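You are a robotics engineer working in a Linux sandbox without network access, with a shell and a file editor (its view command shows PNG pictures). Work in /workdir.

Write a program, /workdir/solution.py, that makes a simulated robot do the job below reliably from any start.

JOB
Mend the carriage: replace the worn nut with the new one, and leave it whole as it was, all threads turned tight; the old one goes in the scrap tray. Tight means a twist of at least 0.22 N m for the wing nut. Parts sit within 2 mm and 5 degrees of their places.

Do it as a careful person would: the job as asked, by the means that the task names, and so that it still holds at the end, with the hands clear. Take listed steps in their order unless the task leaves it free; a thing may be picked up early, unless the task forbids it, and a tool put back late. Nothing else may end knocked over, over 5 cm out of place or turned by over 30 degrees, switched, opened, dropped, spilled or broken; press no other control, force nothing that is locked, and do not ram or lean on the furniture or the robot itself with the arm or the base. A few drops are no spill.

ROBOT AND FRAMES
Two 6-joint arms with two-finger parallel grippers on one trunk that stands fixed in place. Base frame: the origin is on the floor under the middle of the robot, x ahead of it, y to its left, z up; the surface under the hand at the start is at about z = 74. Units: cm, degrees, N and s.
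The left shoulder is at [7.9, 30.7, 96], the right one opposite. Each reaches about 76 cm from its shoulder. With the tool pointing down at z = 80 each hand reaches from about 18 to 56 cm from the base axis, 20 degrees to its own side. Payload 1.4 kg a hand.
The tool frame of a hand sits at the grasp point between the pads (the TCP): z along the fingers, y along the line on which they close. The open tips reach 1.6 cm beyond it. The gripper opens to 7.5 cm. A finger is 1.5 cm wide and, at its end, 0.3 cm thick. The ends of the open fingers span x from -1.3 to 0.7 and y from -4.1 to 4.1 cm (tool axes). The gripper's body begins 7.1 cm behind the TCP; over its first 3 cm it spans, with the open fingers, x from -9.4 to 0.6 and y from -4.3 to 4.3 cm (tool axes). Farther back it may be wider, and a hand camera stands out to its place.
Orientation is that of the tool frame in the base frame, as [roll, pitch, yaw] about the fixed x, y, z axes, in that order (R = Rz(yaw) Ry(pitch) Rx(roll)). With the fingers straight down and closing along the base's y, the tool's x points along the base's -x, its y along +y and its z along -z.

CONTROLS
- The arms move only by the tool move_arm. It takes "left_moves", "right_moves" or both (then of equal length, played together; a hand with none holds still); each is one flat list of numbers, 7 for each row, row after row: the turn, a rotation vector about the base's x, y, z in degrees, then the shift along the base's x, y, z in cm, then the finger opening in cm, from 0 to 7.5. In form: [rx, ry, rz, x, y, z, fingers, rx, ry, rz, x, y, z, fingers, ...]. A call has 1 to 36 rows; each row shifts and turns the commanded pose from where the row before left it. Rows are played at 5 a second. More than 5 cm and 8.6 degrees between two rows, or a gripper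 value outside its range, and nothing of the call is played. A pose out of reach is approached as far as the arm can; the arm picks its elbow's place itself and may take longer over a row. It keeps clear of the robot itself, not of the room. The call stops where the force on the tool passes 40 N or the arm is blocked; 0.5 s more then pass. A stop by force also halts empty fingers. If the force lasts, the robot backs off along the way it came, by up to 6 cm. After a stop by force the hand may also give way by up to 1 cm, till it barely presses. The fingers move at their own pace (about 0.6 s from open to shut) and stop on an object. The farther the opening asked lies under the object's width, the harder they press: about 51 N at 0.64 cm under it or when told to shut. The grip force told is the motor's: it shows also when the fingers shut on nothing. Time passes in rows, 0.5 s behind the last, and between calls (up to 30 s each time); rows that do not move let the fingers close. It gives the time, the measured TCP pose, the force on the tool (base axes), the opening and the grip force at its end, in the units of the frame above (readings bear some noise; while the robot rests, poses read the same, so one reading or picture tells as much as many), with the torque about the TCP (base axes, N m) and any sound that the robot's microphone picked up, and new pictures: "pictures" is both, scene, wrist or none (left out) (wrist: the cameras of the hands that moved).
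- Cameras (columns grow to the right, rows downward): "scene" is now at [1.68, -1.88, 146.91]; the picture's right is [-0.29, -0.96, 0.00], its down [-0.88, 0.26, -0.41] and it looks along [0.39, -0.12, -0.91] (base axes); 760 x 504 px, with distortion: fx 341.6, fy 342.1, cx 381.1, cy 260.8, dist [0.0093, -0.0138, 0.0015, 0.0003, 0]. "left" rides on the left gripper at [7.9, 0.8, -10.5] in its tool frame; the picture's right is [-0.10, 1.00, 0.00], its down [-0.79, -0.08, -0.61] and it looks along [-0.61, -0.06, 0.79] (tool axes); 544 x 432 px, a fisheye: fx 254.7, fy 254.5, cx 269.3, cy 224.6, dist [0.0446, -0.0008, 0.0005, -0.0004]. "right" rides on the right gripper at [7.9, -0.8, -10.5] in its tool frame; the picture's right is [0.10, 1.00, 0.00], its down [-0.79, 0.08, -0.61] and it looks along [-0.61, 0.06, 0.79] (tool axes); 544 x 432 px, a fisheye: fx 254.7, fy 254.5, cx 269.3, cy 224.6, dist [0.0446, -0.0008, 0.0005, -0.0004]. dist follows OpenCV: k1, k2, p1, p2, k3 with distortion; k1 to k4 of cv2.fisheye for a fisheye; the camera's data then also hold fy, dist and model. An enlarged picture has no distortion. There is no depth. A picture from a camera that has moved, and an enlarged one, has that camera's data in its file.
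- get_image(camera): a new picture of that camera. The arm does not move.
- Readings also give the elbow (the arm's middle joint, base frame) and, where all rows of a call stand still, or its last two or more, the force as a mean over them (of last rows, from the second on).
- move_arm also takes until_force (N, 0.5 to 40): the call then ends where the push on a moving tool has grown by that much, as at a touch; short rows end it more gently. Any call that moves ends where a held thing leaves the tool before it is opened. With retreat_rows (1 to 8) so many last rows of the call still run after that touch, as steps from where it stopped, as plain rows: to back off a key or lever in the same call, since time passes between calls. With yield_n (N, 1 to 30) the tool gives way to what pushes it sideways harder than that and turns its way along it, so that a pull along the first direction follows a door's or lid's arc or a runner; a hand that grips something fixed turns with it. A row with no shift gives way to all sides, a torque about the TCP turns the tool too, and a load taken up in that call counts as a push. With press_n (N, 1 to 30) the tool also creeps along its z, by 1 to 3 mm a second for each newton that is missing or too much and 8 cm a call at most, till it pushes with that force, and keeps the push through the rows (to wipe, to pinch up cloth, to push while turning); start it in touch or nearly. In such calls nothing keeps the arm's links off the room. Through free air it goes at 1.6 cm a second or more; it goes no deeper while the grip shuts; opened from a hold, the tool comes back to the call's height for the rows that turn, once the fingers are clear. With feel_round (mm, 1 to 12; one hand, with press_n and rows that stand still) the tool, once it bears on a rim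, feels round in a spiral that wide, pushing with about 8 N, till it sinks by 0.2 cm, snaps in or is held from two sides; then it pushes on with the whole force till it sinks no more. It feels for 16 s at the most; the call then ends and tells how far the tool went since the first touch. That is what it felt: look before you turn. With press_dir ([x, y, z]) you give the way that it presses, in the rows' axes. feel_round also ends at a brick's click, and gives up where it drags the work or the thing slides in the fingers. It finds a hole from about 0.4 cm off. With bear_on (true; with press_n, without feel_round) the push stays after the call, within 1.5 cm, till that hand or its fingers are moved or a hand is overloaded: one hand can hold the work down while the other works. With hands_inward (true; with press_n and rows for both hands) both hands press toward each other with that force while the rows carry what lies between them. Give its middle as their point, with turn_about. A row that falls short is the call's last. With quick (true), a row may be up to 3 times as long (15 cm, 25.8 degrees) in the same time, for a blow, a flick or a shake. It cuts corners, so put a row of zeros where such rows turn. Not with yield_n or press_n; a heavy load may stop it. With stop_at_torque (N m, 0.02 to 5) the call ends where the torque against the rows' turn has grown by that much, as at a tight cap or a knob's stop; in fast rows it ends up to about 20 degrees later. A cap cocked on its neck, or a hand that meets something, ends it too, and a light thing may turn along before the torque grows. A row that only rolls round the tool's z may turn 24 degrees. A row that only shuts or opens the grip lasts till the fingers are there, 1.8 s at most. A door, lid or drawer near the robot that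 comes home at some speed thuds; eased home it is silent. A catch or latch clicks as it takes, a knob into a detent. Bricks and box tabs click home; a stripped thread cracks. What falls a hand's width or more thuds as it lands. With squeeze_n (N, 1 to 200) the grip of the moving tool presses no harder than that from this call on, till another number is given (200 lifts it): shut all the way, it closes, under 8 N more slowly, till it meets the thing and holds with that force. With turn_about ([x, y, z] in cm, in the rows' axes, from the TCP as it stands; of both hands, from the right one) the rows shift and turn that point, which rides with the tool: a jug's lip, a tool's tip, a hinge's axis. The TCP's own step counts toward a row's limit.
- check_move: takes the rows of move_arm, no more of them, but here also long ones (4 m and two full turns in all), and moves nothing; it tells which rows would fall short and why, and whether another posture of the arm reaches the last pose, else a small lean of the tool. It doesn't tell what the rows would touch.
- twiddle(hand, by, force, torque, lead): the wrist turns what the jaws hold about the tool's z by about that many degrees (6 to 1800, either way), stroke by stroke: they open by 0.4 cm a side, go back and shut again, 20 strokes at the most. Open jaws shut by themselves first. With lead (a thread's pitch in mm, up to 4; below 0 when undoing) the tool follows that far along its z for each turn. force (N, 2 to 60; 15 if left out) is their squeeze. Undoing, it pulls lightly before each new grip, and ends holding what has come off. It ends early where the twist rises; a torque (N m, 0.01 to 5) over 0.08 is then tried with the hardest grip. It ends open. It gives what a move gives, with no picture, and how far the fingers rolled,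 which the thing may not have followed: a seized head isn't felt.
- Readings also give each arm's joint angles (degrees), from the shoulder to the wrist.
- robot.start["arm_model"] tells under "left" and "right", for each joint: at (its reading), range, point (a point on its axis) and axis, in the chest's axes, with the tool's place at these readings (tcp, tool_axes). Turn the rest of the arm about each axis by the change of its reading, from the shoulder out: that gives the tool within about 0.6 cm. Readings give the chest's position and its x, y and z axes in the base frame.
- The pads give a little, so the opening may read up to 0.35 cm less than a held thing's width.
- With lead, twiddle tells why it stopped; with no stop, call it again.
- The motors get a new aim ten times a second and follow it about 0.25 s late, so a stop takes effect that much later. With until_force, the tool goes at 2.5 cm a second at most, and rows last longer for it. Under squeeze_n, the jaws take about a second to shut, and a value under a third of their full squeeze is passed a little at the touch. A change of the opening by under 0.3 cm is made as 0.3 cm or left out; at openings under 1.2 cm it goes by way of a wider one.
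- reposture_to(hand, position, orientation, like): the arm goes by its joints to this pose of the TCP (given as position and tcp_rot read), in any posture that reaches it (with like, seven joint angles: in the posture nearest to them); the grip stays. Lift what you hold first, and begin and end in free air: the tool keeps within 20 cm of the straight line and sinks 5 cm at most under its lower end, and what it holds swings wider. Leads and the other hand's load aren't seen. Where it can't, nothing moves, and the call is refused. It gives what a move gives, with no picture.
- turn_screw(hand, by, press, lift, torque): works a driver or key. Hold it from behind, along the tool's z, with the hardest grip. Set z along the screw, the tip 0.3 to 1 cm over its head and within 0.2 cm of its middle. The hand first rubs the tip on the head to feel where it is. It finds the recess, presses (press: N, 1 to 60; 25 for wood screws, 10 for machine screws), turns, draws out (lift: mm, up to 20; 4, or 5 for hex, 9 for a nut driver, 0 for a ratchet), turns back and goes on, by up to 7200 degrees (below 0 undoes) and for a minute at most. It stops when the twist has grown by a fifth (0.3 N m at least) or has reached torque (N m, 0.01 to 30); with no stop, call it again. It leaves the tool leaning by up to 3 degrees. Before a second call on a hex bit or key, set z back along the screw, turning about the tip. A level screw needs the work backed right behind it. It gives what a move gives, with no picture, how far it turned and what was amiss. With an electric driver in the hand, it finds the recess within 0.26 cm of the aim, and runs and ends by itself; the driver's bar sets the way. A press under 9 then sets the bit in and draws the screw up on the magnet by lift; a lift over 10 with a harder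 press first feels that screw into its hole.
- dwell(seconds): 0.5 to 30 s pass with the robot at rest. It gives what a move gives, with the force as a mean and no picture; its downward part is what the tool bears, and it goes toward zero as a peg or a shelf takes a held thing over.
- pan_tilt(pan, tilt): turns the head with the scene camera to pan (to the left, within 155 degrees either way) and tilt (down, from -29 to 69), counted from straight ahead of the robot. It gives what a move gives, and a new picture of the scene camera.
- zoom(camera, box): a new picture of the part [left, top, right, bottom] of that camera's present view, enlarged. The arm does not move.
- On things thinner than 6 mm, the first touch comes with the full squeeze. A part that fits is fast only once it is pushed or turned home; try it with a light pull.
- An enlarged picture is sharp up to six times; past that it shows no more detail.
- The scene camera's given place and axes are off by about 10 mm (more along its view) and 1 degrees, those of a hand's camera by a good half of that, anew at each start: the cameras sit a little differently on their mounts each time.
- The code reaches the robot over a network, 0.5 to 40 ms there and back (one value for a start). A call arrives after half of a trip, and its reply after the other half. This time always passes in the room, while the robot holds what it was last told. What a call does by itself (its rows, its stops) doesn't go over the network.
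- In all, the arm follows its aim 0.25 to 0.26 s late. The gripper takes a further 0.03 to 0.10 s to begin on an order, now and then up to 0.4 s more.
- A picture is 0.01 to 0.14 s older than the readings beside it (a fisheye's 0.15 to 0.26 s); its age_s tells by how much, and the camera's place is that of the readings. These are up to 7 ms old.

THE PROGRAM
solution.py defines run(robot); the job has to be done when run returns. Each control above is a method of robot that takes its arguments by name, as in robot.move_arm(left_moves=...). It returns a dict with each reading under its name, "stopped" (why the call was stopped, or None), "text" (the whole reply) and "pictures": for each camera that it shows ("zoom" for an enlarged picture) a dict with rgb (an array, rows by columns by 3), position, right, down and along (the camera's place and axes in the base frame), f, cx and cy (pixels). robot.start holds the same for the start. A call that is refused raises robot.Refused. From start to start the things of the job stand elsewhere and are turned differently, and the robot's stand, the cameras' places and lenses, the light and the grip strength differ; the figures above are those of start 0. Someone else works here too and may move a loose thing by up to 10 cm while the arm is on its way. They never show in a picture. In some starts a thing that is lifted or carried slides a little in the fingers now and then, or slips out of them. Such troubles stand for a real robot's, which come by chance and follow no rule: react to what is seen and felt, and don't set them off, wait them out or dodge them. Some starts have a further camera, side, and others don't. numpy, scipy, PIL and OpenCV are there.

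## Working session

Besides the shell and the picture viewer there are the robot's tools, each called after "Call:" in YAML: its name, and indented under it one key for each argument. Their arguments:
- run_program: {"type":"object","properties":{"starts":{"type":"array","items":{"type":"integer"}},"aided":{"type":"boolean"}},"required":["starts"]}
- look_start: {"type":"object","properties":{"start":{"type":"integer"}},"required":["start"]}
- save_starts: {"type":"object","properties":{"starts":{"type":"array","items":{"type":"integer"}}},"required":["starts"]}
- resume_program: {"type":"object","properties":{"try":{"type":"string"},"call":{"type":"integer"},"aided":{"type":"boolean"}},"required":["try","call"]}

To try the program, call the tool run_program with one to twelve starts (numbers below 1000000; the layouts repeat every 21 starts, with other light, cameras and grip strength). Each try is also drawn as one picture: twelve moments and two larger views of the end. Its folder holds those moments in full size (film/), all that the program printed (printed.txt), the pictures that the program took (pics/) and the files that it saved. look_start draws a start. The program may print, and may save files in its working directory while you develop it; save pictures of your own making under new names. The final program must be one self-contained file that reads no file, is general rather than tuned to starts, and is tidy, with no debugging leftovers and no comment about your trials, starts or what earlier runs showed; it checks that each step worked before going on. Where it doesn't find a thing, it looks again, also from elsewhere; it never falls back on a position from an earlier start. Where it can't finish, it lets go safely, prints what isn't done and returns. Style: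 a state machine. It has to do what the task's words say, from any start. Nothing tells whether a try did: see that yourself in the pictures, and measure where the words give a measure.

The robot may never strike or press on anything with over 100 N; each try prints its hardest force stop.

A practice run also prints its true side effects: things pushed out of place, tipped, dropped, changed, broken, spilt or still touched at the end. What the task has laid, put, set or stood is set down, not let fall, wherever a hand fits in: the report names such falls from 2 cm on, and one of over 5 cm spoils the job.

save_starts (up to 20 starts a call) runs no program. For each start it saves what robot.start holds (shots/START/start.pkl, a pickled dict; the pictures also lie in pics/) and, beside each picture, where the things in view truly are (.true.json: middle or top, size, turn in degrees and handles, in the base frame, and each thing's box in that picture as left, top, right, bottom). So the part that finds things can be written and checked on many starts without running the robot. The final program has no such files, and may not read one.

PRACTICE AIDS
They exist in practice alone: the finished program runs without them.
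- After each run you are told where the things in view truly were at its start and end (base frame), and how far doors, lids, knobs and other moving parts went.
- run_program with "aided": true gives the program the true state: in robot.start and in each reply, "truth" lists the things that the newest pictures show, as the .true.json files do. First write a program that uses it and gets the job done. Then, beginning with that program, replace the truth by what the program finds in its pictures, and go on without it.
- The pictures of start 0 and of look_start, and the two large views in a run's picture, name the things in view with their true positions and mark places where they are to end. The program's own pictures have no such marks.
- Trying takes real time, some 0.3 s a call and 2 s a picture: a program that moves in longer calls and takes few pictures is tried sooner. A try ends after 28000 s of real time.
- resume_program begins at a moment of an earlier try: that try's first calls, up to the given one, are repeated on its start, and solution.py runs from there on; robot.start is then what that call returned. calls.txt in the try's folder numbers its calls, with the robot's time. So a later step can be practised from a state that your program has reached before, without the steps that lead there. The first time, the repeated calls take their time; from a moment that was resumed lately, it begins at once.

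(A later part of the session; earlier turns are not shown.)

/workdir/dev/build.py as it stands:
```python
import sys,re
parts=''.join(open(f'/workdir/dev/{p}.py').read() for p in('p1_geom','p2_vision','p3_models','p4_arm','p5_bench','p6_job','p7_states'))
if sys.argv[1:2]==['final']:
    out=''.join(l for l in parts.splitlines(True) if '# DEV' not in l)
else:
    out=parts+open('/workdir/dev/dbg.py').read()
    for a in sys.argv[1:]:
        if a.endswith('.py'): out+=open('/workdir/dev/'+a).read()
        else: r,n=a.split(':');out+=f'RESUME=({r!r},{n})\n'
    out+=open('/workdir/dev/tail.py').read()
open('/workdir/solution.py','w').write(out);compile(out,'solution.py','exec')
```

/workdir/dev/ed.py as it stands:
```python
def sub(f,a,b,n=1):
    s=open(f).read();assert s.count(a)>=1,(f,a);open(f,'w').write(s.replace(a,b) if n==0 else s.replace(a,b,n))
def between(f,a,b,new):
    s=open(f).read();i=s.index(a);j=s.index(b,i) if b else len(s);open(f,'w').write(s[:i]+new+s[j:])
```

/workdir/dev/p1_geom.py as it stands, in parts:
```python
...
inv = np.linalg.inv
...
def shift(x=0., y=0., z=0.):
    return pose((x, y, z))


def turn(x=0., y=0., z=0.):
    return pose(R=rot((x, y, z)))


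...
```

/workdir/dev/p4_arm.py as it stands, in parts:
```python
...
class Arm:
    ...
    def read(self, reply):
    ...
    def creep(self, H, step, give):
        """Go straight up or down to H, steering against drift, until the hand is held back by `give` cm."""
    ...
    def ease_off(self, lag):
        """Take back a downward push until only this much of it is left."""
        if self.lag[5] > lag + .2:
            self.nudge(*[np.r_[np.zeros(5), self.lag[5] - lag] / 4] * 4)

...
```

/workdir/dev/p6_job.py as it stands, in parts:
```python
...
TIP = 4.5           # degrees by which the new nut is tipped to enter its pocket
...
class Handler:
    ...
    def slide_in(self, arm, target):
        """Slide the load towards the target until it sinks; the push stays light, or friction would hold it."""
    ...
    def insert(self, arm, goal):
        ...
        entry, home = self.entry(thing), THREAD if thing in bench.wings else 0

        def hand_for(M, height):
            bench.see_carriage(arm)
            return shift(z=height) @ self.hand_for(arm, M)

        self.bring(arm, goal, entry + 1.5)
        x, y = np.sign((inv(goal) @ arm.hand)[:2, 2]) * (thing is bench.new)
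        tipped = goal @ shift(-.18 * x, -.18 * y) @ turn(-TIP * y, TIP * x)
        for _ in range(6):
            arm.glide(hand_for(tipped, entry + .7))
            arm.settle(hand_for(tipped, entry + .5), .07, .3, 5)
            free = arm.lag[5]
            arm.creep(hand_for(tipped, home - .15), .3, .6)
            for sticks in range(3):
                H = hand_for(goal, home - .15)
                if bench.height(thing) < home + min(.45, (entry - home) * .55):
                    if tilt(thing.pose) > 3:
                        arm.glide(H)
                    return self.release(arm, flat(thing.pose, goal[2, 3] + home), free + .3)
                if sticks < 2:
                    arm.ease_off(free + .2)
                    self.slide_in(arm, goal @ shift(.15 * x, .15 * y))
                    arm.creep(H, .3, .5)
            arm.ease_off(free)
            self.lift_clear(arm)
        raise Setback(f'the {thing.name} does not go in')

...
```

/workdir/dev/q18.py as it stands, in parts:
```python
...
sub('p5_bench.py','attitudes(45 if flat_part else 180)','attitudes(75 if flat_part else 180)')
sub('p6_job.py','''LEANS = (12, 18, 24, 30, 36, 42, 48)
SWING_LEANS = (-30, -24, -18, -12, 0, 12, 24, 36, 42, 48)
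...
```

```bash
cd /workdir/dev; cat p7_states.py
```

```text
# ---------------------------------------------------------------- turning a wing nut

STROKE_SQUEEZE = 30
BEND = 3.           # degrees a row; a faster elbow throws the hand off the stud's axis
WINDOWS = {97.5: 0, 112.5: 3, 120: 3.4, 180: 5}     # spans of yaw for quarter or half turns, and their worth
TIGHT = .48         # N m; the margin over the job's 0.22 covers the friction in the reading


class Turner:
    """Turns a wing nut on its stud, stroke by stroke, within the yaws that an arm can reach."""

    def __init__(self, handler, wing):
        self.handler, self.bench, self.wing = handler, handler.bench, wing
        options = []
        for arm, lean in product(handler.arms, (18, 24, 30, 36)):
            costs = handler.costs(arm, wing, self.bench.seat(wing), lean, hover=1.8)
            for (i, low), (j, high) in product(enumerate(YAWS), repeat=2):
                if high - low in WINDOWS and costs[i:j + 1].max() < 10:
                    score = WINDOWS[high - low] - costs[i:j + 1].mean() - costs[i:j + 1].max() / 2
                    options.append((score, arm, lean, low, high))
        if not options:
            raise Setback('a wing nut is out of reach')
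        _, self.arm, self.lean, self.low, self.high = max(options, key=lambda option: option[0])
        self.yaw, self.lag, self.by_tips = (self.low + self.high) / 2, np.zeros(6), True
        dwindow(self)  # DEV

    @property
    def height(self):
        return self.bench.height(self.wing)

    @property
    def nearly_off(self):
        return self.height > THREAD - .17

    def poses(self, end, step):
        """Tool poses round the stud, up to this yaw."""
        M = shift(z=self.height) @ self.bench.seat(self.wing)
        yaws = np.linspace(self.yaw, end, int(abs(end - self.yaw) / step) + 2)[1:]
        self.yaw = end
        return [self.wing.grasp(M, yaw, self.lean, .35 * self.by_tips) for yaw in yaws]

    def look(self):
        for _ in range(3):
            if self.bench.see_on_stud(self.arm, self.wing):
                return
            self.arm.grip(self.arm.opening)
            self.bench.see_carriage(self.arm)
        self.wing.lost = True
        raise Setback('a wing nut is not seen on its stud')

    def approach(self):
        """Bring the open fingers down round the wing nut."""
        self.handler.travel(self.arm, shift(z=HOVER) @ self.poses(self.yaw, 1)[0], self.wing.grip.opening)
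        self.bench.see_carriage(self.arm)
        self.bench.see_plate_again(self.arm)
        self.look()
        self.arm.glide(self.poses(self.yaw, 1)[0])
        self.lag = self.arm.lasting_lag

    def grip(self, way, squeeze):
        """Swing the open fingers back and take the wing tips or, where they must hold a loose nut steady, the hub.

        In a narrow window the two grips take turns.
        """
        arm, wing = self.arm, self.wing
        period, phase = 180 if self.high - self.low >= 180 else 90, 90 * self.nearly_off
        start = self.low if way > 0 else self.high
        for _ in range(8):
            yaw = start + way * ((way * (heading(wing.pose) + phase - start) + 4) % period - 4)
            self.by_tips = abs(wrap(heading(wing.pose) - yaw, 180)) < 45
            if abs(yaw - self.yaw) > 6:
                poses, lag = self.poses(yaw, 14), arm.lasting_lag
                lag[5] = min(lag[5], self.lag[5])   # without the last stroke's press
                arm.follow(poses + poses[-1:], lag, swing=17, bend=BEND, quick=True)
            self.look()
            askew = wrap(heading(wing.pose) + 90 * (not self.by_tips) - self.yaw, 180)
            if abs(askew) < 6:
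                H = self.poses(self.yaw + askew, 90)[0]
                arm.settle(H, .15, .2, 4)
                self.lag = arm.lasting_lag
                if self.handler.close_on(arm, H, WING_SPAN if self.by_tips else wing.grip.width, squeeze):
                    dstroke(self)  # DEV
                    return
                log('   regrip', DR[0].n, arm.width, arm.miss(H)[3:])  # DEV
                arm.grip(wing.grip.opening)
        raise Setback('the grip on a wing nut missed')

    def turn_to(self, yaw, torque=TIGHT):
        """Turn the gripped wing nut, unless the twist grows by this torque first; a loose one is pressed down."""
        before, press = self.yaw, self.nearly_off * (1.1 if self.by_tips else .3)
        try:
            self.arm.follow(self.poses(yaw, 7.6), self.lag - DOWN * press, bend=BEND, stop_at_torque=torque)
        except Setback:
            self.yaw, self.lag = yaw_of(self.arm.hand), np.zeros(6)
        self.wing.lay(shift(z=(self.yaw - before) * PITCH / 360) @ spin(self.wing.pose, self.yaw - before))

    def comes_off(self):
        """Pull lightly; the hand goes back down if the thread still holds."""
        arm, before, lag = self.arm, self.arm.hand, self.arm.lag
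        self.wing.ride(arm)
        resting = self.wing.pose
        arm.lift(2.3)
        rise = arm.hand[2, 3] - before[2, 3]
        dtug(arm, before)  # DEV
        if rise > 1.1 or rise > .5 and self.bench.see_held(arm) and self.wing.pose[2, 3] > resting[2, 3] + .35:
            return True
        self.wing.lay(resting)
        arm.follow([shift(z=z) @ before for z in (1.8, 1.2, .6, .2, 0)], lag)
        return False

    def undo(self):
        """Turn the wing nut off its stud; it ends in the hand."""
        arm = self.arm
        self.approach()
        turning = False
        for _ in range(45):
            seated, nearly_off = self.height < .1, self.nearly_off
            self.grip(1, FULL_SQUEEZE if seated else STROKE_SQUEEZE)
            off = nearly_off and not turning and self.comes_off()
            if not off:
                self.turn_to(self.high, 2 * TIGHT if seated else TIGHT)
                turning = self.yaw == self.high
                off = nearly_off and not self.by_tips and self.comes_off()
            if off:
                arm.grip(0, squeeze_n=FULL_SQUEEZE)
                return self.handler.lift_clear(arm)
            arm.grip(self.wing.grip.opening)
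        raise Setback('a wing nut does not come off')

    def is_tight(self):
        """Turn on in small steps until the twist rises."""
        twists = [self.arm.torque[2]]
        while self.yaw > self.low and twists[-1] < TIGHT and len(twists) < 45:
            self.turn_to(max(self.low, self.yaw - (4 if twists[-1] > .12 else 7)), 2 * TIGHT)
            twists.append(self.arm.torque[2])
        dtwists(self, twists)  # DEV
        return twists[-1] >= TIGHT

    def do_up(self):
        """Run the wing nut down its stud and tighten it; False if it binds or does not take the thread."""
        arm, wing = self.arm, self.wing
        self.approach()
        expected = self.height
        while self.height < expected + 4 * PITCH:
            self.grip(-1, FULL_SQUEEZE if self.height < .2 else STROKE_SQUEEZE)
            start, free = self.yaw, (self.height - .03) / PITCH * 360
            if free > 10:
                self.turn_to(max(self.low, self.yaw - free))
            tight = self.is_tight()
            arm.grip(wing.grip.opening)
            expected -= max(start - self.yaw, 30) * PITCH / 360
            if tight:
                self.look()
                break
        arm.lift(HOVER)
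        return tight and self.height < .3


# ---------------------------------------------------------------- the job

class Job(Handler):
    """Each state does one step, checks it and names the next one."""

    def __init__(self, robot):
        super().__init__(robot)
        self.tight = [False, False]

    def find_carriage(self):
        for arm, lookout in product(self.arms, LOOKOUTS):
            self.look_out(arm, *lookout)
            arm.calibrate()
            self.bench.spot_carriage(arm)
            if not self.bench.carriage.lost:
                return 'calibrate_arms'
        raise Setback('the carriage was not found')

    def calibrate_arms(self):
        bench = self.bench
        for arm in self.arms:
            for count, vantage in enumerate(VANTAGES):
                self.look_at(bench.carriage, *vantage, arm)
                arm.calibrate()
                if not (arm.sightings and bench.see_carriage(arm)):
                    bench.spot_carriage(arm)
                if count and min(arm.calibrations, arm.sightings) >= 2:
                    break
            else:
                raise Setback(f'the {arm.side} camera does not make out its fingers and the carriage')
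        return 'survey_table'

    def survey_table(self):
        bench = self.bench
        for arm, lookout in product(self.arms[::-1], LOOKOUTS[:3]):
            self.look_out(arm, *lookout)
            bench.see_carriage(arm)
            view = arm.look()
            bench.map(arm, view)
            for thing in (bench.new, bench.tray):
                if thing.lost:
                    bench.spot(arm, thing, bench.hunches_standing(thing, bench.candidates(arm, thing, view)))
        for thing in (bench.new, bench.tray):
            if thing.lost:
                self.find(thing)
        return 'take_off_wing_nuts'

    def take_off_wing_nuts(self):
        for wing in self.bench.wings:
            if self.bench.is_over_seat(wing):
                turner = Turner(self, wing)
                turner.undo()
                self.set_aside(turner.arm)
        return 'take_off_plate'

    def take_off_plate(self):
        bench = self.bench
        bench.cover(False)
        if bench.is_over_seat(bench.plate):
            self.park(bench.plate, bench.plate.pose[:3, 3])
        return 'scrap_worn_nut'

    def scrap_worn_nut(self):
        bench = self.bench
        if not bench.is_scrapped():
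            before = bench.tray.pose
            plan = self.fetch(bench.worn, before @ shift(z=TRAY_FLOOR), True)
            self.bring(plan.arm, plan.goal, 4)
            if not bench.see_again(plan.arm, bench.tray):
                bench.tray.lost = True
                raise Setback('the scrap tray is not where it was')
            self.set_down(plan.arm, bench.tray.pose @ inv(before) @ plan.goal)
            if not bench.is_scrapped():
                raise Setback('the worn nut is not seen in the scrap tray')
        return 'seat_new_nut'

    def put_on_seat(self, thing):
        bench = self.bench
        if not bench.is_seated(thing):
            plan = self.fetch(thing, bench.seat(thing), False)
            self.insert(plan.arm, plan.goal)
            if not (bench.see_near_seat(plan.arm, thing, 1.) and bench.is_seated(thing)):
                raise Setback(f'the {thing.name} does not sit in its place')

    def seat_new_nut(self):
        self.put_on_seat(self.bench.new)
        return 'put_on_plate'

    def put_on_plate(self):
        self.put_on_seat(self.bench.plate)
        self.bench.cover(True)
        return 'put_on_wing_nuts'

    def put_on_wing_nuts(self):
        bench = self.bench
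        for i, wing in enumerate(bench.wings):
            if not bench.is_over_seat(wing):
                plan = self.fetch(wing, shift(z=THREAD) @ bench.seat(wing), True)
                self.insert(plan.arm, shift(z=-THREAD) @ plan.goal)
            if not self.tight[i]:
                dstate(self, 'put_on_wing_nuts')  # DEV
                turner = Turner(self, wing)
                self.tight[i] = turner.do_up()
                if not self.tight[i]:
                    turner.undo()
                    raise Setback('a wing nut did not run down its stud')
        return 'check_scrap_tray'

    def check_scrap_tray(self):
        bench = self.bench
        arm = self.look_at(bench.worn)
        bench.see_carriage(arm)
        for thing in (bench.tray, bench.worn):
            if not bench.see_again(arm, thing):
                self.find(thing)
        return 'clear_hands' if bench.is_scrapped() else 'scrap_worn_nut'

    def clear_hands(self):
        for arm in self.arms:
            self.withdraw(arm)
        return 'done'

    def recover(self):
        """After a setback: get the hands clear, find what is lost, and put down what they still hold."""
        bench = self.bench
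        for arm in self.arms:
            if arm.load and not arm.load.tumbled:
                try:
                    self.lift_clear(arm)
                    continue
                except Setback as trouble:
                    print(f'recover: {trouble}')
            if not arm.withdrawn:
                self.let_go(arm)
        for thing in bench.things:
            if thing.lost and thing.pose is not None:
                self.find(thing)
        for arm in self.arms:
            if arm.load:
                self.set_aside(arm)
        for part in (*bench.wings, bench.new, bench.worn, bench.plate):
            if not (part.lost or part is bench.worn and bench.is_scrapped()):
                self.stand_up(part)
                if part.pose[2, 3] > TABLE + .1 and not bench.is_over_seat(part):
                    self.park(part, part.pose[:3, 3])

    def give_up(self, state):
        """Let go safely, and say which steps are left."""
        for step, arm in product((self.let_go, self.withdraw), self.arms):
            try:
                step(arm)
            except (Setback, arm.robot.Refused) as trouble:
                print(f'give_up: {trouble}')
        print('Not done:', ', '.join(STEPS[STEPS.index(state):]).replace('_', ' '))


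STEPS = ['find_carriage', 'calibrate_arms', 'survey_table', 'take_off_wing_nuts', 'take_off_plate', 'scrap_worn_nut',
         'seat_new_nut', 'put_on_plate', 'put_on_wing_nuts', 'check_scrap_tray', 'clear_hands']
MOST_SETBACKS = 12


def run(robot):
    job, state, setbacks, shaken = Job(robot), STEPS[0], 0, False
    job, state = dresume(job, state)  # DEV
    while state != 'done' and setbacks < MOST_SETBACKS:
        try:
            if shaken:
                job.recover()
                shaken = False
            dstate(job, state)  # DEV
            state = getattr(job, state)()
        except (Setback, robot.Refused) as trouble:
            print(f'{state}: {trouble}')
            setbacks, shaken = setbacks + 1, True
            dsetback(job, setbacks)  # DEV
    if state != 'done':
        job.give_up(state)
    dextra(job)  # DEV
```

```bash
cd /workdir/dev; cat x8.py; cat s.sh; ./s.sh 050_start215 52 200 170 | head -150
```

```text
def reinsert(job,count=16):
    b=job.bench;thing=b.new;plan=None
    def release(arm,M,free):
        arm.ease_off(free);job.lift_clear(arm);arm.lift(1.5)
    for k in range(count):
        try:
            if not thing.holder:
                plan=job.fetch(thing,b.seat(thing),False)
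            n=DR[0].n
            job.release=release
            job.insert(plan.arm,plan.goal);print('IN',k,plan.arm.side,plan.lean,plan.yaw,n,DR[0].n-n)
        except Setback as e:
            print('FAIL',k,DR[0].n,e);job.__dict__.pop('release',0)
            job.recover()
    raise SystemError('stop')
Job.seat_new_nut=reinsert
#!/bin/bash
# s.sh RUN from to : detail lines between call numbers
awk -v a=$2 -v b=$3 '{if(match($0,/\[[0-9]+\]/)){n=substr($0,RSTART+1,RLENGTH-2)+0} if(n>=a&&n<=b)print}' ../runs/$1/detail.txt | grep -v "^ *File\|^    [a-z]*[_.(= ].*(\|Traceback\|^ *[~^]\|^$\|run_path" | cut -c1-${4:-170}
  [59] l new nut 63 0.86 [ 0.04 -0.04  5.62] h-179.6 t0.3 held, slid [ 0.01 -0.03  0.85  0.    0.01 -0.  ] [([48.5, 1.9, 81.5], -88.0, 1)]
  [59] INSERT new nut [ 4.34 -4.23  0.4  -0.06  0.03  2.44] lag [-0.41  0.26 -1.64] F [2.0, -0.9, -3.1] [([48.5, 1.9, 81.5], -88.0, 1)]
  [63] l new nut 64 0.86 [0.11 0.39 4.78] h178.3 t5.8 held, slid [-0.08 -0.23 -2.37  0.02 -0.01  0.  ] [([48.4, 2.2, 80.7], -88.0, 6)]
  [63] INSERT new nut [ 0.23 -0.58 -1.71 -0.05 -0.34  1.56] lag [-0.56  0.36 -1.54] F [2.5, 0.4, -2.8] [([48.4, 2.2, 80.7], -88.0, 6)]
  [71] l new nut 63 0.86 [0.11 0.13 4.41] h-178.6 t6.4 held, slid [ 0.12  0.2   1.39 -0.01  0.01 -0.  ] [([48.4, 1.9, 80.3], -86.0, 7)]
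  [71] INSERT new nut [ 0.09  0.19  1.4  -0.03 -0.05  1.21] lag [-0.57  0.16 -1.27] F [1.0, -0.1, -2.7] [([48.4, 1.9, 80.3], -86.0, 7)]
  [79] l new nut 69 0.93 [0.07 0.19 3.94] h179.5 t6.3 held, slid [-0.04  0.04 -1.26 -0.01 -0.01  0.01] [([48.4, 1.9, 79.8], -87.0, 7)]
  [79] INSERT new nut [-4.63  4.27 -0.51 -0.07 -0.19  0.74] lag [-0.75  0.32 -0.28] F [-2.0, 1.0, -0.1] [([48.4, 1.9, 79.8], -87.0, 7)]
  [91] l new nut 67 0.91 [0.08 0.14 3.96] h179.7 t6.7 held, slid [ 0.04 -0.04 -0.15  0.    0.01 -0.  ] [([48.4, 1.9, 79.8], -86.0, 7)]
  [91] INSERT new nut [-4.91  4.55 -0.29 -0.08 -0.14  0.76] lag [-0.67  0.44 -0.33] F [-1.5, 1.5, -0.1] [([48.4, 1.9, 79.8], -86.0, 7)]
  [107] l new nut 67 0.91 [0.1  0.05 3.94] h-179.2 t7.0 held, slid [ 0.03  0.05  0.47 -0.    0.    0.  ] [([48.4, 1.8, 79.8], -86.0, 7)]
  [107] INSERT new nut [-4.14  5.59  0.84 -0.1  -0.05  0.74] lag [ 0.04  0.42 -0.33] F [0.3, 1.2, 0.6] [([48.4, 1.8, 79.8], -86.0, 7)]
  [112] l new nut 62 0.85 [-0.29  0.11  4.55] h-175.0 t6.7 held, slid [ 0.03  0.34  4.63 -0.02  0.01 -0.  ] [([48.0, 1.9, 80.4], -86.0, 7)]
  [114] l new nut 64 0.88 [-0.31  0.11  4.53] h-174.5 t6.7 held, slid [-0.03  0.01  0.5   0.   -0.    0.  ] [([48.0, 1.9, 80.4], -86.0, 7)]
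  [114] INSERT new nut [-0.17  0.3   5.54  0.38 -0.04  1.36] lag [-0.36  0.48 -1.41] F [-1.1, 1.4, -3.0] [([48.0, 1.9, 80.4], -86.0, 7)]
  [118] l new nut 66 0.90 [-0.15 -0.28  4.83] h173.9 t5.5 held, slid [-0.09 -0.45 -5.97  0.03 -0.01  0.  ] [([48.1, 1.5, 80.7], -92.0, 6)]
  [118] INSERT new nut [ 0.86 -0.42 -6.07  0.2   0.33  1.68] lag [-0.54  0.22 -1.29] F [-2.3, 1.6, -2.5] [([48.1, 1.5, 80.7], -92.0, 6)]
  [126] l new nut 66 0.89 [0.24 0.23 4.57] h179.6 t6.3 held, slid [-0.01 -0.02  0.82  0.    0.    0.  ] [([48.5, 2.0, 80.5], -87.0, 7)]
  [126] INSERT new nut [ 0.22  0.1  -0.41 -0.17 -0.16  1.36] lag [-0.66  0.28 -1.77] F [-0.8, 0.5, -3.3] [([48.5, 2.0, 80.5], -87.0, 7)]
  [135] l new nut 63 0.85 [0.35 0.15 4.03] h-179.8 t6.7 held, slid [ 0.03  0.09  0.18 -0.01  0.    0.  ] [([48.6, 1.9, 79.9], -86.0, 7)]
  [135] INSERT new nut [-4.32  5.08  0.24 -0.35 -0.15  0.83] lag [-0.4   0.17 -0.56] F [0.5, 0.2, -0.4] [([48.6, 1.9, 79.9], -86.0, 7)]
  [151] l new nut 67 0.92 [0.1  0.07 3.94] h-179.7 t7.8 held, slid [ 0.04  0.06 -0.17 -0.01 -0.    0.  ] [([48.3, 1.8, 79.8], -86.0, 8)]
  [151] INSERT new nut [-4.94  6.01  0.25 -0.1  -0.07  0.74] lag [-0.1   0.57 -0.94] F [0.6, 1.1, -0.3] [([48.3, 1.8, 79.8], -86.0, 8)]
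  [167] l new nut 67 0.92 [0.09 0.07 3.92] h179.8 t8.3 held, slid [-0.08 -0.11 -0.52  0.01 -0.   -0.  ] [([48.3, 1.8, 79.8], -86.0, 9)]
  [167] INSERT new nut [-5.34  6.33 -0.17 -0.09 -0.07  0.72] lag [ 0.47  0.82 -0.8 ] F [-1.3, 1.2, 0.3] [([48.3, 1.8, 79.8], -86.0, 9)]
  [172] l new nut 64 0.88 [-0.86 -0.23  4.48] h179.2 t6.0 held, slid [-0.01 -0.12  0.15  0.01  0.01 -0.  ] [([47.4, 1.5, 80.3], -87.0, 6)]
  [174] l new nut 64 0.86 [-0.89 -0.27  4.48] h-179.7 t5.9 held, slid [-0.    0.03  1.2  -0.    0.   -0.  ] [([47.4, 1.5, 80.3], -87.0, 6)]
  [174] INSERT new nut [ 0.24 -0.35  0.34  0.97  0.35  1.39] lag [-0.33  0.6  -2.01] F [-0.3, 0.3, -3.5] [([47.4, 1.5, 80.3], -87.0, 6)]
  [178] l new nut 66 0.89 [-0.24 -0.37  5.21] h179.7 t6.0 held, slid [ 0.05  0.23 -0.12 -0.02 -0.    0.01] [([48.0, 1.4, 81.1], -87.0, 6)]
  [178] INSERT new nut [ 0.58  0.07 -0.27  0.26  0.39  2.07] lag [-0.61  0.26 -1.52] F [-1.9, 1.5, -3.3] [([48.0, 1.4, 81.1], -87.0, 6)]
  [183] l new nut 66 0.88 [0.17 0.14 4.46] h179.5 t6.3 held, slid [-0.02 -0.17 -0.34  0.02  0.01 -0.  ] [([48.5, 1.9, 80.3], -87.0, 7)]
  [183] INSERT new nut [-0.   -0.06 -0.51 -0.09 -0.06  1.26] lag [-0.56  0.21 -1.5 ] F [-0.8, 0.2, -2.9] [([48.5, 1.9, 80.3], -87.0, 7)]
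  [191] l new nut 67 0.89 [0.38 0.04 4.02] h179.4 t6.5 held, slid [ 0.01  0.05 -0.2  -0.    0.    0.  ] [([48.7, 1.8, 79.9], -87.0, 7)]
  [191] INSERT new nut [-4.08  5.1  -0.61 -0.38 -0.04  0.82] lag [-0.32  0.1  -0.52] F [0.6, 0.0, 0.9] [([48.7, 1.8, 79.9], -87.0, 7)]
```

```bash
cd /workdir/dev; cat dbg.py
```

```text
import pickle, time, os, traceback, sys
from PIL import Image
np.set_printoptions(precision=2, suppress=True, linewidth=190)
SIGHTS=[];RESUME=None;DR=[None]
class Rec:
    def __init__(s,robot):
        s.r=robot;s.start=robot.start;s.Refused=robot.Refused;s.log=[];s.n=0;s.last=robot.start;s.truth={};s.npic=0;s.base=0
        s.keep('start',{},robot.start)
    def keep(s,name,kw,r):
        c=dict(r);c['pictures']={k:{a:b for a,b in p.items() if a!='rgb'} for k,p in (r.get('pictures') or {}).items()}
        s.log.append((name,kw,c));s.t=r.get('time_s',getattr(s,'__dict__').get('t',0))
        if r.get('truth'): s.truth=r['truth']
        for l in r['text'].split('\n'):
            if name=='move_arm' and not l.startswith(('left','right','chest','head','time','truth')): log('   #',s.n,l[:200])
    def __getattr__(s,name):
        def call(**kw):
            r=getattr(s.r,name)(**kw);s.n+=1;s.keep(name,kw,r);return r
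        return call
    def save(s):
        pickle.dump(s.log,open('log.pkl','wb'));pickle.dump(SIGHTS,open('sights.pkl','wb'))
def dtruth(name,near=None):
    T=[t for t in DR[0].truth if t['name']==name and 'centre' in t] if DR[0] else []
    if near is not None: T=sorted(T,key=lambda t:norm(np.array(t['centre'][:2])-near[:2,3]))[:1]
    return [(t['centre'],t['yaw'],t['tilt']) for t in T]
def dp(M): return f"{M[:3,3]} h{heading(M):.1f} t{tilt(M):.1f}"
def dsight(bench,arm,thing,guesses,offsets,doubt,view,best):
    if not DR[0]: return
    n=DR[0].n
    SIGHTS.append(dict(n=n,side=arm.side,thing=bench.things.index(thing),guesses=guesses,offsets=offsets,doubt=doubt,hand=arm.hand,mount=arm.mount,width=arm.width,
        poses=[None if t.lost else t.pose for t in bench.things],bare=cshape(bench),M=best and best.M,count=best and best.count,share=best and best.share,held=thing.holder is not None))
    if not best.count: log(f'  [{n}] {thing.name}: nothing');return
    W=arm.camera@best.M;C=bench.carriage.pose
    if thing is bench.carriage and C is not None:
        d=untwist(inv(C)@W)
        if best.share<.85 or norm(d[3:])>.25 or best.count<45: log(f'  [{n}] {arm.side[0]} carriage {best.count} {best.share:.2f} off {d}')
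    else: log(f"  [{n}] {arm.side[0]} {thing.name} {best.count} {best.share:.2f} {dp(W if C is None else inv(C)@W)}",f"held, slid {untwist(inv(thing.pose)@W)}" if thing.holder else '',dtruth(thing.name,W))
def cshape(b):
    sh=b.carriage.shape
    return True if sh is BARE_CARRIAGE else False if sh is WHOLE_CARRIAGE else sh.edges.keywords['plate']
def setshape(b,c): b.carriage.shape=BARE_CARRIAGE if c is True else WHOLE_CARRIAGE if c is False else replace(BARE_CARRIAGE,edges=partial(whole_carriage_edges,plate=c))
def dplan(thing,plan): log('PLAN',thing.name,plan and (round(float(plan.cost),2),plan.arm.side,plan.lean,round(plan.yaw),dp(plan.goal)))
def dwindow(w): log('WINDOW',w.arm.side,w.lean,w.low,w.high)
def dstroke(t): log(f"    grip yaw {t.yaw:.0f} {'tips' if t.by_tips else 'hub'} w {t.arm.width} h {t.height:.3f} lag {t.lag[3:]} t {DR[0].t}")
def dtug(arm,before): log(f'    [{DR[0].n}] tug {arm.hand[2,3]-before[2,3]:.2f} F',arm.reply[arm.side+'_wrist_force'])
def dtwists(t,tw): log('    twists',round(t.yaw),t.arm.width,' '.join(f'{x*100:.0f}' for x in tw))
def dinsert(bench,arm,thing,goal): log(f'  [{DR[0].n}] INSERT',thing.name,untwist(inv(goal)@thing.pose),'lag',(arm.reading-arm.aim)[:3,3],'F',arm.reply[arm.side+'_wrist_force'],dtruth(thing.name,thing.pose))
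MAXSET=[12]
def dsetback(job,n):
    log('  TB',' < '.join(f.name for f in traceback.extract_tb(sys.exc_info()[2])[::-1]));print('  at call',DR[0].n)
    if n>=MAXSET[0]: raise SystemError('stop')
def log(*a):
    with open('detail.txt','a') as f: _print(*a,file=f)
_print=print
def print(*a): log(*a);_print(*a)
def dstate(job,state):
    r=DR[0];log('STATE',state,'call',r.n+getattr(r,'base',0),'t',r.t,'cpu',round(time.process_time()))
    b=job.bench
    D=dict(state=state,arms=[{k:v for k,v in a.__dict__.items() if k not in('robot','chain','lens','load','reply')} for a in job.arms],things=[(t.rest,t.lost) for t in b.things],
        job={k:v for k,v in job.__dict__.items() if k not in('arms','bench')},maps=(b.free,b.white,b.leaflet),bare=cshape(b),start=r.start)
    pickle.dump(D,open(f'state_{r.n+getattr(r,"base",0)}.pkl','wb'))
def dresume(job,state):
    if not RESUME: return job,state
    D=DR[0].D
    for a,d in zip(job.arms,D['arms']): a.__dict__.update(d)
    b=job.bench;job.__dict__.update(D['job'])
    for t,(rest,lost) in zip(b.things,D['things']): t.rest,t.lost=rest,lost
    b.free,b.white,b.leaflet=D['maps']
    setshape(b,D['bare'])
    return job,D['state']
def dextra(job): pass
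```

```bash
cd /workdir/dev; cat t3.py; python3 t3.py 050_start215 70 112
```

```text
import pickle,sys,numpy as np
np.set_printoptions(precision=2,suppress=True,linewidth=200)
log=pickle.load(open(f'/workdir/runs/{sys.argv[1]}/log.pkl','rb'))
a,b=(int(sys.argv[2]),int(sys.argv[3])) if len(sys.argv)>2 else (1,len(log))
for i,(n,kw,r) in list(enumerate(log))[a:b]:
    s='right' if 'right_moves' in kw else 'left'
    if n=='move_arm':
        M=np.reshape(kw[s+'_moves'],(-1,7))
        print(i,r['time_s'],s[0],len(M),M[:,:6].sum(0),M[-1,6],'->',r[s+'_position'],r[s+'_tcp_rot'],'w',r[s+'_grip_width'],r[s+'_gripper_force'],'F',r[s+'_wrist_force'],'T',r[s+'_torque'][2],r['stopped'] or '',[l for l in r['text'].split('\n') if 'ound' in l or 'eard' in l])
    else: print(i,n)
70 zoom
71 zoom
72 697.7 l 3 [ 0.11  0.17 -0.3   0.06  0.02 -0.29] 0.0 -> [48.58, 3.07, 81.67] [179.2, 25.4, 81.1] w 3.47 52.3 F [3.8, -0.9, -2.6] T 0.01  []
73 698.8 l 3 [ 0.1   0.13 -0.12  0.   -0.04 -0.3 ] 0.0 -> [48.52, 3.01, 81.32] [179.2, 25.4, 81.1] w 3.47 52.9 F [-0.9, 1.6, -1.9] T -0.04  []
74 700.0 l 3 [ 0.1   0.11 -0.    0.04 -0.01 -0.3 ] 0.0 -> [48.53, 3.09, 81.27] [179.6, 25.3, 81.1] w 3.47 53.0 F [3.5, -1.7, -1.4] T -0.07  []
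75 701.1 l 3 [ 0.   -0.07 -0.    0.03 -0.05 -0.3 ] 0.0 -> [48.51, 3.04, 81.2] [179.7, 25.3, 81.0] w 3.47 53.4 F [-1.9, 2.2, 1.0] T -0.05  []
76 702.3 l 3 [-0.01 -0.13  0.    0.04 -0.02 -0.3 ] 0.0 -> [48.49, 3.02, 81.2] [179.7, 25.3, 81.0] w 3.47 53.2 F [-2.6, 1.7, 1.5] T -0.05  []
77 dwell
78 zoom
79 zoom
80 704.8 l 4 [-0.   -0.    0.   -0.    0.    0.78] 0.0 -> [48.56, 3.09, 81.24] [179.9, 25.2, 81.2] w 3.47 53.5 F [-6.5, 1.6, -2.3] T 0.01  []
81 706.0 l 3 [ 0.01 -0.   -0.   -0.14 -0.21 -0.02] 0.0 -> [48.44, 2.91, 81.25] [179.9, 25.3, 81.2] w 3.47 52.2 F [0.9, 0.3, -1.2] T -0.06  []
82 707.1 l 3 [ 0.01 -0.   -0.   -0.08 -0.11 -0.02] 0.0 -> [48.4, 2.86, 81.25] [179.8, 25.3, 81.1] w 3.47 53.4 F [1.1, 0.8, -0.5] T -0.04  []
83 708.3 l 3 [ 0.01 -0.   -0.   -0.06 -0.09 -0.02] 0.0 -> [48.38, 2.79, 81.24] [179.7, 25.1, 81.1] w 3.47 53.0 F [0.4, 1.2, 0.4] T -0.1  []
84 709.4 l 3 [ 0.   -0.   -0.   -0.06 -0.06 -0.02] 0.0 -> [48.38, 2.79, 81.25] [179.7, 25.1, 81.1] w 3.47 53.0 F [1.8, 0.5, -1.4] T -0.06  []
85 710.6 l 3 [ 0.   -0.   -0.   -0.06 -0.06 -0.02] 0.0 -> [48.36, 2.77, 81.23] [179.4, 25.0, 81.0] w 3.47 53.3 F [0.7, 1.0, -1.1] T -0.07  []
86 711.7 l 3 [ 0.   -0.   -0.   -0.05 -0.05 -0.02] 0.0 -> [48.36, 2.77, 81.24] [179.4, 25.0, 81.0] w 3.47 53.0 F [0.6, 0.9, -1.2] T -0.08  []
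87 712.9 l 3 [-0.31  0.31  0.22  0.18  0.2  -0.3 ] 0.0 -> [48.39, 2.8, 81.22] [179.4, 25.0, 81.1] w 3.47 53.2 F [-0.6, 1.2, 0.9] T -0.06  []
88 714.0 l 3 [-0.06  0.06  0.13  0.16  0.14 -0.3 ] 0.0 -> [48.46, 2.91, 81.22] [179.4, 25.0, 81.2] w 3.47 52.9 F [-1.8, 1.1, 0.4] T -0.09  []
89 dwell
90 zoom
91 zoom
92 716.9 l 4 [-0.   -0.    0.   -0.    0.    0.74] 0.0 -> [48.58, 2.83, 81.36] [179.2, 25.1, 81.1] w 3.47 52.9 F [-2.8, 1.7, -2.9] T -0.02  []
93 718.0 l 3 [ 0.01 -0.   -0.   -0.18 -0.1  -0.02] 0.0 -> [48.54, 2.76, 81.31] [179.1, 25.2, 81.1] w 3.47 52.8 F [0.1, 0.4, -2.0] T -0.02  []
94 719.2 l 3 [ 0.01  0.   -0.   -0.16 -0.06 -0.02] 0.0 -> [48.53, 2.77, 81.29] [179.0, 25.2, 81.0] w 3.47 53.0 F [1.9, 0.3, -1.9] T -0.02  []
95 720.4 l 3 [ 0.01  0.   -0.   -0.15 -0.06 -0.02] 0.0 -> [48.48, 2.71, 81.35] [178.8, 25.3, 81.0] w 3.47 52.3 F [6.4, -0.8, -0.9] T -0.01  []
96 721.6 l 3 [ 0.   -0.   -0.   -0.13 -0.03 -0.02] 0.0 -> [48.44, 2.72, 81.31] [178.9, 25.3, 81.3] w 3.47 53.0 F [2.2, 0.7, -0.5] T -0.03  []
97 722.7 l 3 [ 0.   -0.   -0.   -0.11 -0.04 -0.02] 0.0 -> [48.42, 2.71, 81.31] [178.6, 25.4, 81.2] w 3.47 53.5 F [5.8, -1.7, -0.2] T -0.02  []
98 723.9 l 3 [ 0.   -0.   -0.   -0.11 -0.03 -0.02] 0.0 -> [48.39, 2.72, 81.26] [178.6, 25.3, 81.3] w 3.47 52.8 F [1.8, 0.3, -1.1] T -0.02  []
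99 725.0 l 3 [ 0.   -0.   -0.   -0.09 -0.03 -0.02] 0.0 -> [48.39, 2.72, 81.26] [178.6, 25.3, 81.3] w 3.47 53.0 F [1.8, 1.0, -0.6] T -0.05  []
100 726.2 l 3 [ 0.   -0.   -0.   -0.09 -0.03 -0.02] 0.0 -> [48.34, 2.72, 81.28] [178.3, 25.4, 81.2] w 3.47 52.9 F [6.3, -1.9, -1.4] T -0.04  []
101 727.3 l 3 [ 0.    0.   -0.   -0.08 -0.03 -0.02] 0.0 -> [48.3, 2.73, 81.2] [178.2, 25.2, 81.2] w 3.47 53.1 F [1.8, 0.7, -1.3] T -0.06  []
102 728.5 l 3 [ 0.   -0.   -0.   -0.06 -0.04 -0.02] 0.0 -> [48.3, 2.73, 81.18] [178.2, 25.2, 81.2] w 3.47 52.9 F [3.0, 1.0, -0.2] T -0.04  []
103 729.6 l 3 [-0.33  0.3  -0.16  0.21  0.2  -0.29] 0.0 -> [48.33, 2.76, 81.17] [178.3, 25.5, 81.2] w 3.47 52.8 F [0.7, 0.0, -0.3] T -0.06  []
104 730.8 l 3 [-0.07  0.05 -0.14  0.13  0.14 -0.3 ] 0.0 -> [48.35, 2.78, 81.16] [178.3, 25.6, 81.2] w 3.47 53.5 F [0.2, 1.3, 0.3] T -0.03  []
105 dwell
106 zoom
107 zoom
108 733.6 l 4 [-0.   -0.    0.   -0.    0.01  0.93] 0.0 -> [48.36, 2.84, 81.27] [178.3, 25.5, 81.0] w 3.47 53.0 F [-5.4, 4.1, -2.7] T 0.01  []
109 734.7 l 3 [-0.  -0.   0.  -0.   0.   0.4] 0.0 -> [48.28, 2.88, 81.48] [178.8, 25.4, 81.2] w 3.47 52.6 F [-5.8, 3.2, -1.7] T -0.02  []
110 735.9 l 3 [-0.1  -0.26  0.02  0.05 -0.02  0.39] 0.0 -> [47.98, 2.82, 81.83] [179.6, 25.2, 81.4] w 3.47 53.3 F [-2.3, 0.2, -2.7] T 0.02  []
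111 dwell
```

```bash
cd /workdir/dev; mkdir -p bak/050 && cp p*.py bak/050/; python3 - <<'E'
exec(open('ed.py').read())
sub('p6_job.py',"""                    self.slide_in(arm, goal @ shift(.15 * x, .15 * y))
                    arm.creep(H, .3, .5)
""","""                    self.slide_in(arm, corner)
                    arm.creep(corner @ inv(goal) @ H, .3, .5)
""")
sub('p6_job.py',"""        tipped = goal @ shift(-.18 * x, -.18 * y) @ turn(-TIP * y, TIP * x)
""","""        tipped, corner = goal @ shift(-.15 * x, -.15 * y) @ turn(-TIP * y, TIP * x), goal @ shift(.32 * x, .32 * y)
""")
E
python3 build.py x8.py 043_start215:413; echo ok
```

```text
ok
```

Call:
resume_program:
  try: "043_start215"
  call: 413
  aided: true

```text
start 215: the program ran to its end; ended at 1761 s after 1186 calls; force stops 0; side effects: carriage nut is still touched; picture: runs/051_start215/film.png
truly, at the start (base frame, cm): new nut middle [51.8, 33.1, 76.0], turned -32.0 degrees; keeper plate middle [48.5, 2.0, 78.4], turned -90.0 degrees; wing nut middle [48.5, 8.4, 79.9], turned -90.0 degrees; wing nut middle [48.5, -4.4, 79.9], turned -90.0 degrees; worn nut middle [48.5, 2.0, 79.2], turned -90.0 degrees; scrap tray top [51.0, -34.0, 74.4], turned -93.0 degrees; scrap tray middle [51.0, -34.0, 75.4], turned -93.0 degrees
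truly, at the end (base frame, cm): new nut middle [48.1, 1.8, 81.5], turned -90.0 degrees; keeper plate middle [37.6, 7.0, 74.4], turned -90.0 degrees; wing nut middle [48.2, 18.8, 75.1], turned -15.0 degrees; wing nut middle [37.6, -5.1, 75.1], turned -138.0 degrees; worn nut middle [51.4, -34.2, 76.4], turned -122.0 degrees; scrap tray top [51.0, -34.0, 74.4], turned -93.0 degrees; leaflet middle [73.9, 14.0, 87.3], turned -73.0 degrees; scrap tray middle [51.0, -34.0, 75.4], turned -93.0 degrees
FAIL 0 18 the left arm was stopped: stopped in row 4 (left hand): the held thing left the tool; the commanded pose is now the measured one
recover: the new nut slipped out of the fingers
IN 1 left 30 -37.5 42 34
IN 2 left 30 -37.5 76 277
IN 3 left 30 -37.5 353 252
IN 4 left 30 -37.5 605 99
IN 5 left 30 -37.5 704 73
FAIL 6 845 the left hand is held off its way
IN 7 right 24 75.0 884 33
IN 8 right 24 75.0 917 33
IN 9 right 24 75.0 950 33
IN 10 right 24 75.0 983 35
IN 11 right 24 75.0 1018 34
IN 12 right 24 75.0 1052 35
IN 13 right 24 75.0 1087 32
IN 14 right 24 75.0 1119 34
IN 15 right 24 75.0 1153 33
STOPPED
```

```bash
cd /workdir/dev; ./s.sh 051_start215 76 250 200 | grep -v INSERT | head -70; ./s.sh 051_start215 780 890 200 | grep -v INSERT
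```

```text
  [83] l new nut 64 0.85 [-0.06  0.12  5.67] h178.2 t0.2 held, slid [-0.03 -0.34 -1.47  0.03  0.   -0.  ] [([48.4, 2.0, 81.6], -90.0, 0)]
  [87] l new nut 67 0.89 [0.15 0.26 4.72] h179.7 t5.8 held, slid [-0.01 -0.02 -0.57  0.    0.   -0.  ] [([48.5, 2.0, 80.6], -88.0, 6)]
  [94] l new nut 64 0.84 [0.13 0.01 4.73] h179.9 t6.3 held, slid [-0.01  0.01 -0.04 -0.   -0.    0.  ] [([48.4, 1.8, 80.6], -87.0, 7)]
  [103] l new nut 64 0.85 [0.21 0.05 4.01] h179.9 t6.4 held, slid [-0.03 -0.07 -0.09  0.01 -0.    0.  ] [([48.5, 1.8, 79.9], -87.0, 7)]
  [118] l carriage 220 0.96 off [-0.05  0.22 -0.27 -0.2  -0.23  0.04]
  [119] l new nut 61 0.81 [0.08 0.06 3.9 ] h-178.3 t8.1 held, slid [ 0.    0.26  1.15 -0.02 -0.    0.  ] [([48.3, 1.8, 79.8], -86.0, 8)]
  [136] l new nut 64 0.85 [0.09 0.08 3.92] h-177.8 t10.7 held, slid [ 0.02 -0.13 -0.58  0.01 -0.    0.  ] [([48.3, 1.8, 79.8], -85.0, 11)]
  [142] l new nut 64 0.85 [-2.12 -1.5   4.62] h-179.9 t6.2 held, slid [-0.08 -0.19 -0.33  0.01  0.   -0.01] [([46.1, 0.2, 80.5], -87.0, 6)]
  [144] l new nut 65 0.87 [-2.24 -1.56  4.61] h179.9 t6.1 held, slid [ 0.   -0.02 -0.08  0.    0.   -0.  ] [([46.1, 0.2, 80.5], -87.0, 6)]
  [148] l new nut 62 0.83 [ 0.01 -0.43  5.26] h179.7 t6.0 held, slid [ 0.03  0.08 -0.05 -0.    0.    0.  ] [([48.3, 1.3, 81.1], -88.0, 6)]
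  [156] l new nut 63 0.84 [0.1  0.27 4.34] h-179.6 t6.6 held, slid [-0.01  0.09  0.26 -0.01 -0.    0.  ] [([48.4, 2.0, 80.2], -87.0, 7)]
  [164] l new nut 62 0.83 [0.24 0.07 4.02] h179.6 t6.1 held, slid [ 0.01 -0.09 -0.34  0.01  0.   -0.  ] [([48.6, 1.8, 79.9], -87.0, 6)]
  [179] l carriage 222 0.97 off [-0.01  0.19 -0.2  -0.19 -0.22 -0.01]
  [180] l new nut 62 0.84 [0.08 0.06 3.92] h-178.1 t8.6 held, slid [-0.02  0.24  1.37 -0.02 -0.    0.  ] [([48.3, 1.8, 79.8], -86.0, 9)]
  [197] l new nut 62 0.83 [0.1  0.08 3.93] h-177.3 t11.1 held, slid [-0.01 -0.09 -0.51  0.01 -0.    0.  ] [([48.3, 1.7, 79.8], -85.0, 11)]
  [202] l new nut 67 0.89 [-1.78 -1.52  4.58] h-180.0 t6.7 held, slid [-0.07 -0.16 -0.33  0.01  0.   -0.  ] [([46.4, 0.2, 80.4], -88.0, 7)]
  [204] l new nut 66 0.88 [-1.89 -1.57  4.53] h179.9 t6.5 held, slid [ 0.01 -0.   -0.06  0.   -0.    0.  ] [([46.4, 0.2, 80.4], -88.0, 7)]
  [207] l carriage 249 0.98 off [ 0.15 -0.05  0.24  0.16  0.22 -0.02]
  [208] l new nut 65 0.87 [-0.47 -0.32  4.97] h-179.6 t5.7 held, slid [-0.01  0.13  0.28 -0.01 -0.   -0.  ] [([47.8, 1.4, 80.8], -87.0, 6)]
  [214] l new nut 67 0.89 [0.15 0.14 4.37] h179.6 t6.4 held, slid [ 0.04 -0.02 -0.34  0.    0.    0.  ] [([48.4, 1.9, 80.3], -88.0, 7)]
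  [222] l new nut 65 0.86 [0.33 0.04 4.03] h179.5 t6.5 held, slid [-0.04 -0.03 -0.15  0.   -0.   -0.  ] [([48.6, 1.8, 79.9], -88.0, 7)]
  [238] l new nut 65 0.87 [0.06 0.07 3.92] h-179.5 t8.3 held, slid [-0.05 -0.03  0.07 -0.   -0.01  0.  ] [([48.3, 1.8, 79.8], -87.0, 8)]
  [784] l new nut 66 0.87 [0.16 0.02 5.98] h-179.6 t0.4 held, slid [-0.02  0.02  0.04  0.   -0.    0.  ] [([48.6, 1.9, 81.9], -89.0, 1)]
  [788] l new nut 65 0.87 [0.02 0.26 4.62] h177.6 t5.7 held, slid [-0.05 -0.19 -2.14  0.01  0.   -0.  ] [([48.3, 2.0, 80.5], -89.0, 6)]
  [794] l new nut 68 0.92 [0.08 0.15 4.45] h179.6 t6.6 held, slid [ 0.01  0.06 -0.41 -0.01 -0.01  0.  ] [([48.4, 1.9, 80.3], -87.0, 7)]
  [802] l new nut 65 0.87 [0.22 0.06 4.  ] h-179.4 t6.5 held, slid [-0.01  0.    0.74  0.    0.   -0.  ] [([48.5, 1.8, 79.9], -86.0, 7)]
  [817] l carriage 226 0.95 off [-0.09  0.31 -0.24 -0.17 -0.19 -0.02]
  [818] l new nut 69 0.92 [0.1  0.07 3.94] h-178.6 t8.5 held, slid [-0.04  0.02 -0.02 -0.01 -0.01  0.  ] [([48.3, 1.8, 79.8], -85.0, 9)]
  [835] l new nut 59 0.81 [0.13 0.1  3.91] h-176.7 t11.7 held, slid [-0.1  -0.02  0.66  0.   -0.   -0.01] [([48.3, 1.7, 79.7], -84.0, 12)]
  [839] l new nut 67 0.89 [-0.01  0.03  4.39] h-178.6 t11.2 held, slid [ 0.06  0.07 -1.75 -0.01  0.    0.  ] [([48.1, 1.7, 80.2], -84.0, 11)]
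  [841] l new nut 67 0.89 [-0.05  0.02  4.39] h-178.6 t11.1 held, slid [ 0.03  0.02  0.12 -0.   -0.    0.  ] [([48.1, 1.7, 80.2], -84.0, 11)]
  [845] l new nut 64 0.88 [-2.31 -2.33  4.87] h179.4 t1.2 held, slid [-0.04 -0.09  1.75  0.01  0.   -0.  ] [([46.1, -0.5, 80.7], -88.0, 2)]
FAIL 6 845 the left hand is held off its way
  [849] l new nut 66 0.88 [-2.38 -2.28  5.47] h178.8 t1.4 held, slid [ 0.   -0.04 -0.55  0.01  0.    0.  ] [([46.1, -0.4, 81.3], -89.0, 2)]
  [854] l new nut 65 0.83 [-11.2  -14.33   1.79] h-138.0 t1.3 held, slid [ 0.08 -0.08  2.74  0.01  0.06 -0.23] [([37.4, -12.2, 77.5], -46.0, 1)]
  [857] l new nut 65 0.83 [-11.14 -14.66   0.35] h-139.9 t0.4 held, slid [-0.02  0.02  0.11 -0.    0.   -0.  ] [([37.3, -12.7, 76.0], -48.0, 1)]
  [862] l new nut 66 0.85 [-10.99 -14.9    0.23] h-138.6 t0.8 held, slid [-0.04 -0.34  2.1   0.03  0.   -0.  ] [([37.6, -12.9, 76.0], -49.0, 0)]
  [868] l new nut 107 1.00 [-10.94 -14.85   0.08] h-139.8 t0.2  [([37.6, -12.9, 76.0], -49.0, 0)]
PLAN new nut (5.24, 'right', 24, 75, '[47.47  2.69 77.2 ] h-179.6 t0.0')
  [874] r new nut 106 0.98 [-11.09 -14.83   0.12] h-139.3 t0.2  [([37.6, -12.9, 76.0], -49.0, 0)]
  [877] r new nut 105 0.95 [-11.16 -14.84   0.03] h-139.5 t0.1  [([37.6, -12.9, 76.0], -49.0, 0)]
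  [884] r new nut 67 0.89 [-11.72 -15.06   0.6 ] h-139.9 t1.4 held, slid [-0.18  0.01 -0.09  0.03  0.02  0.01] [([37.0, -13.1, 76.5], -50.0, 2)]
```

```bash
cd /workdir/dev; cp bak/050/p6_job.py .; python3 - <<'E'
exec(open('ed.py').read())
sub('p6_job.py',"""                    arm.ease_off(free + .2)
                    self.slide_in(arm, goal @ shift(.15 * x, .15 * y))
                    arm.creep(H, .3, .5)
""","""                    self.slide_in(arm, goal @ shift(.1 * x, .1 * y))
                    arm.creep(H, .3, .8)
""")
E
python3 build.py x8.py 043_start215:413; echo ok
```

```text
ok
```

Call:
resume_program:
  try: "043_start215"
  call: 413
  aided: true

```text
start 215: the program ran to its end; ended at 1885 s after 1332 calls; force stops 0; side effects: carriage nut is still touched; picture: runs/052_start215/film.png
truly, at the start (base frame, cm): new nut middle [51.8, 33.1, 76.0], turned -32.0 degrees; keeper plate middle [48.5, 2.0, 78.4], turned -90.0 degrees; wing nut middle [48.5, 8.4, 79.9], turned -90.0 degrees; wing nut middle [48.5, -4.4, 79.9], turned -90.0 degrees; worn nut middle [48.5, 2.0, 79.2], turned -90.0 degrees; scrap tray top [51.0, -34.0, 74.4], turned -93.0 degrees; scrap tray middle [51.0, -34.0, 75.4], turned -93.0 degrees
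truly, at the end (base frame, cm): new nut middle [47.9, 2.4, 81.7], turned -90.0 degrees; keeper plate middle [37.6, 7.0, 74.4], turned -90.0 degrees; wing nut middle [48.2, 18.8, 75.1], turned -15.0 degrees; wing nut middle [37.6, -5.1, 75.1], turned -138.0 degrees; worn nut middle [51.4, -34.2, 76.4], turned -122.0 degrees; scrap tray top [51.0, -34.0, 74.4], turned -93.0 degrees; leaflet middle [73.9, 14.0, 87.3], turned -73.0 degrees; scrap tray middle [51.0, -34.0, 75.4], turned -93.0 degrees
IN 0 left 30 -45.0 18 85
IN 1 left 30 -45.0 103 93
IN 2 left 30 -45.0 196 35
IN 3 left 30 -45.0 231 46
IN 4 left 30 -45.0 277 96
IN 5 left 30 -45.0 373 48
IN 6 left 30 -45.0 421 49
IN 7 left 30 -45.0 470 48
IN 8 left 30 -45.0 518 101
IN 9 left 30 -45.0 619 92
IN 10 left 30 -45.0 711 58
IN 11 left 30 -45.0 769 105
IN 12 left 30 -45.0 874 62
IN 13 left 30 -45.0 936 161
IN 14 left 30 -45.0 1097 109
IN 15 left 30 -45.0 1206 126
STOPPED
```

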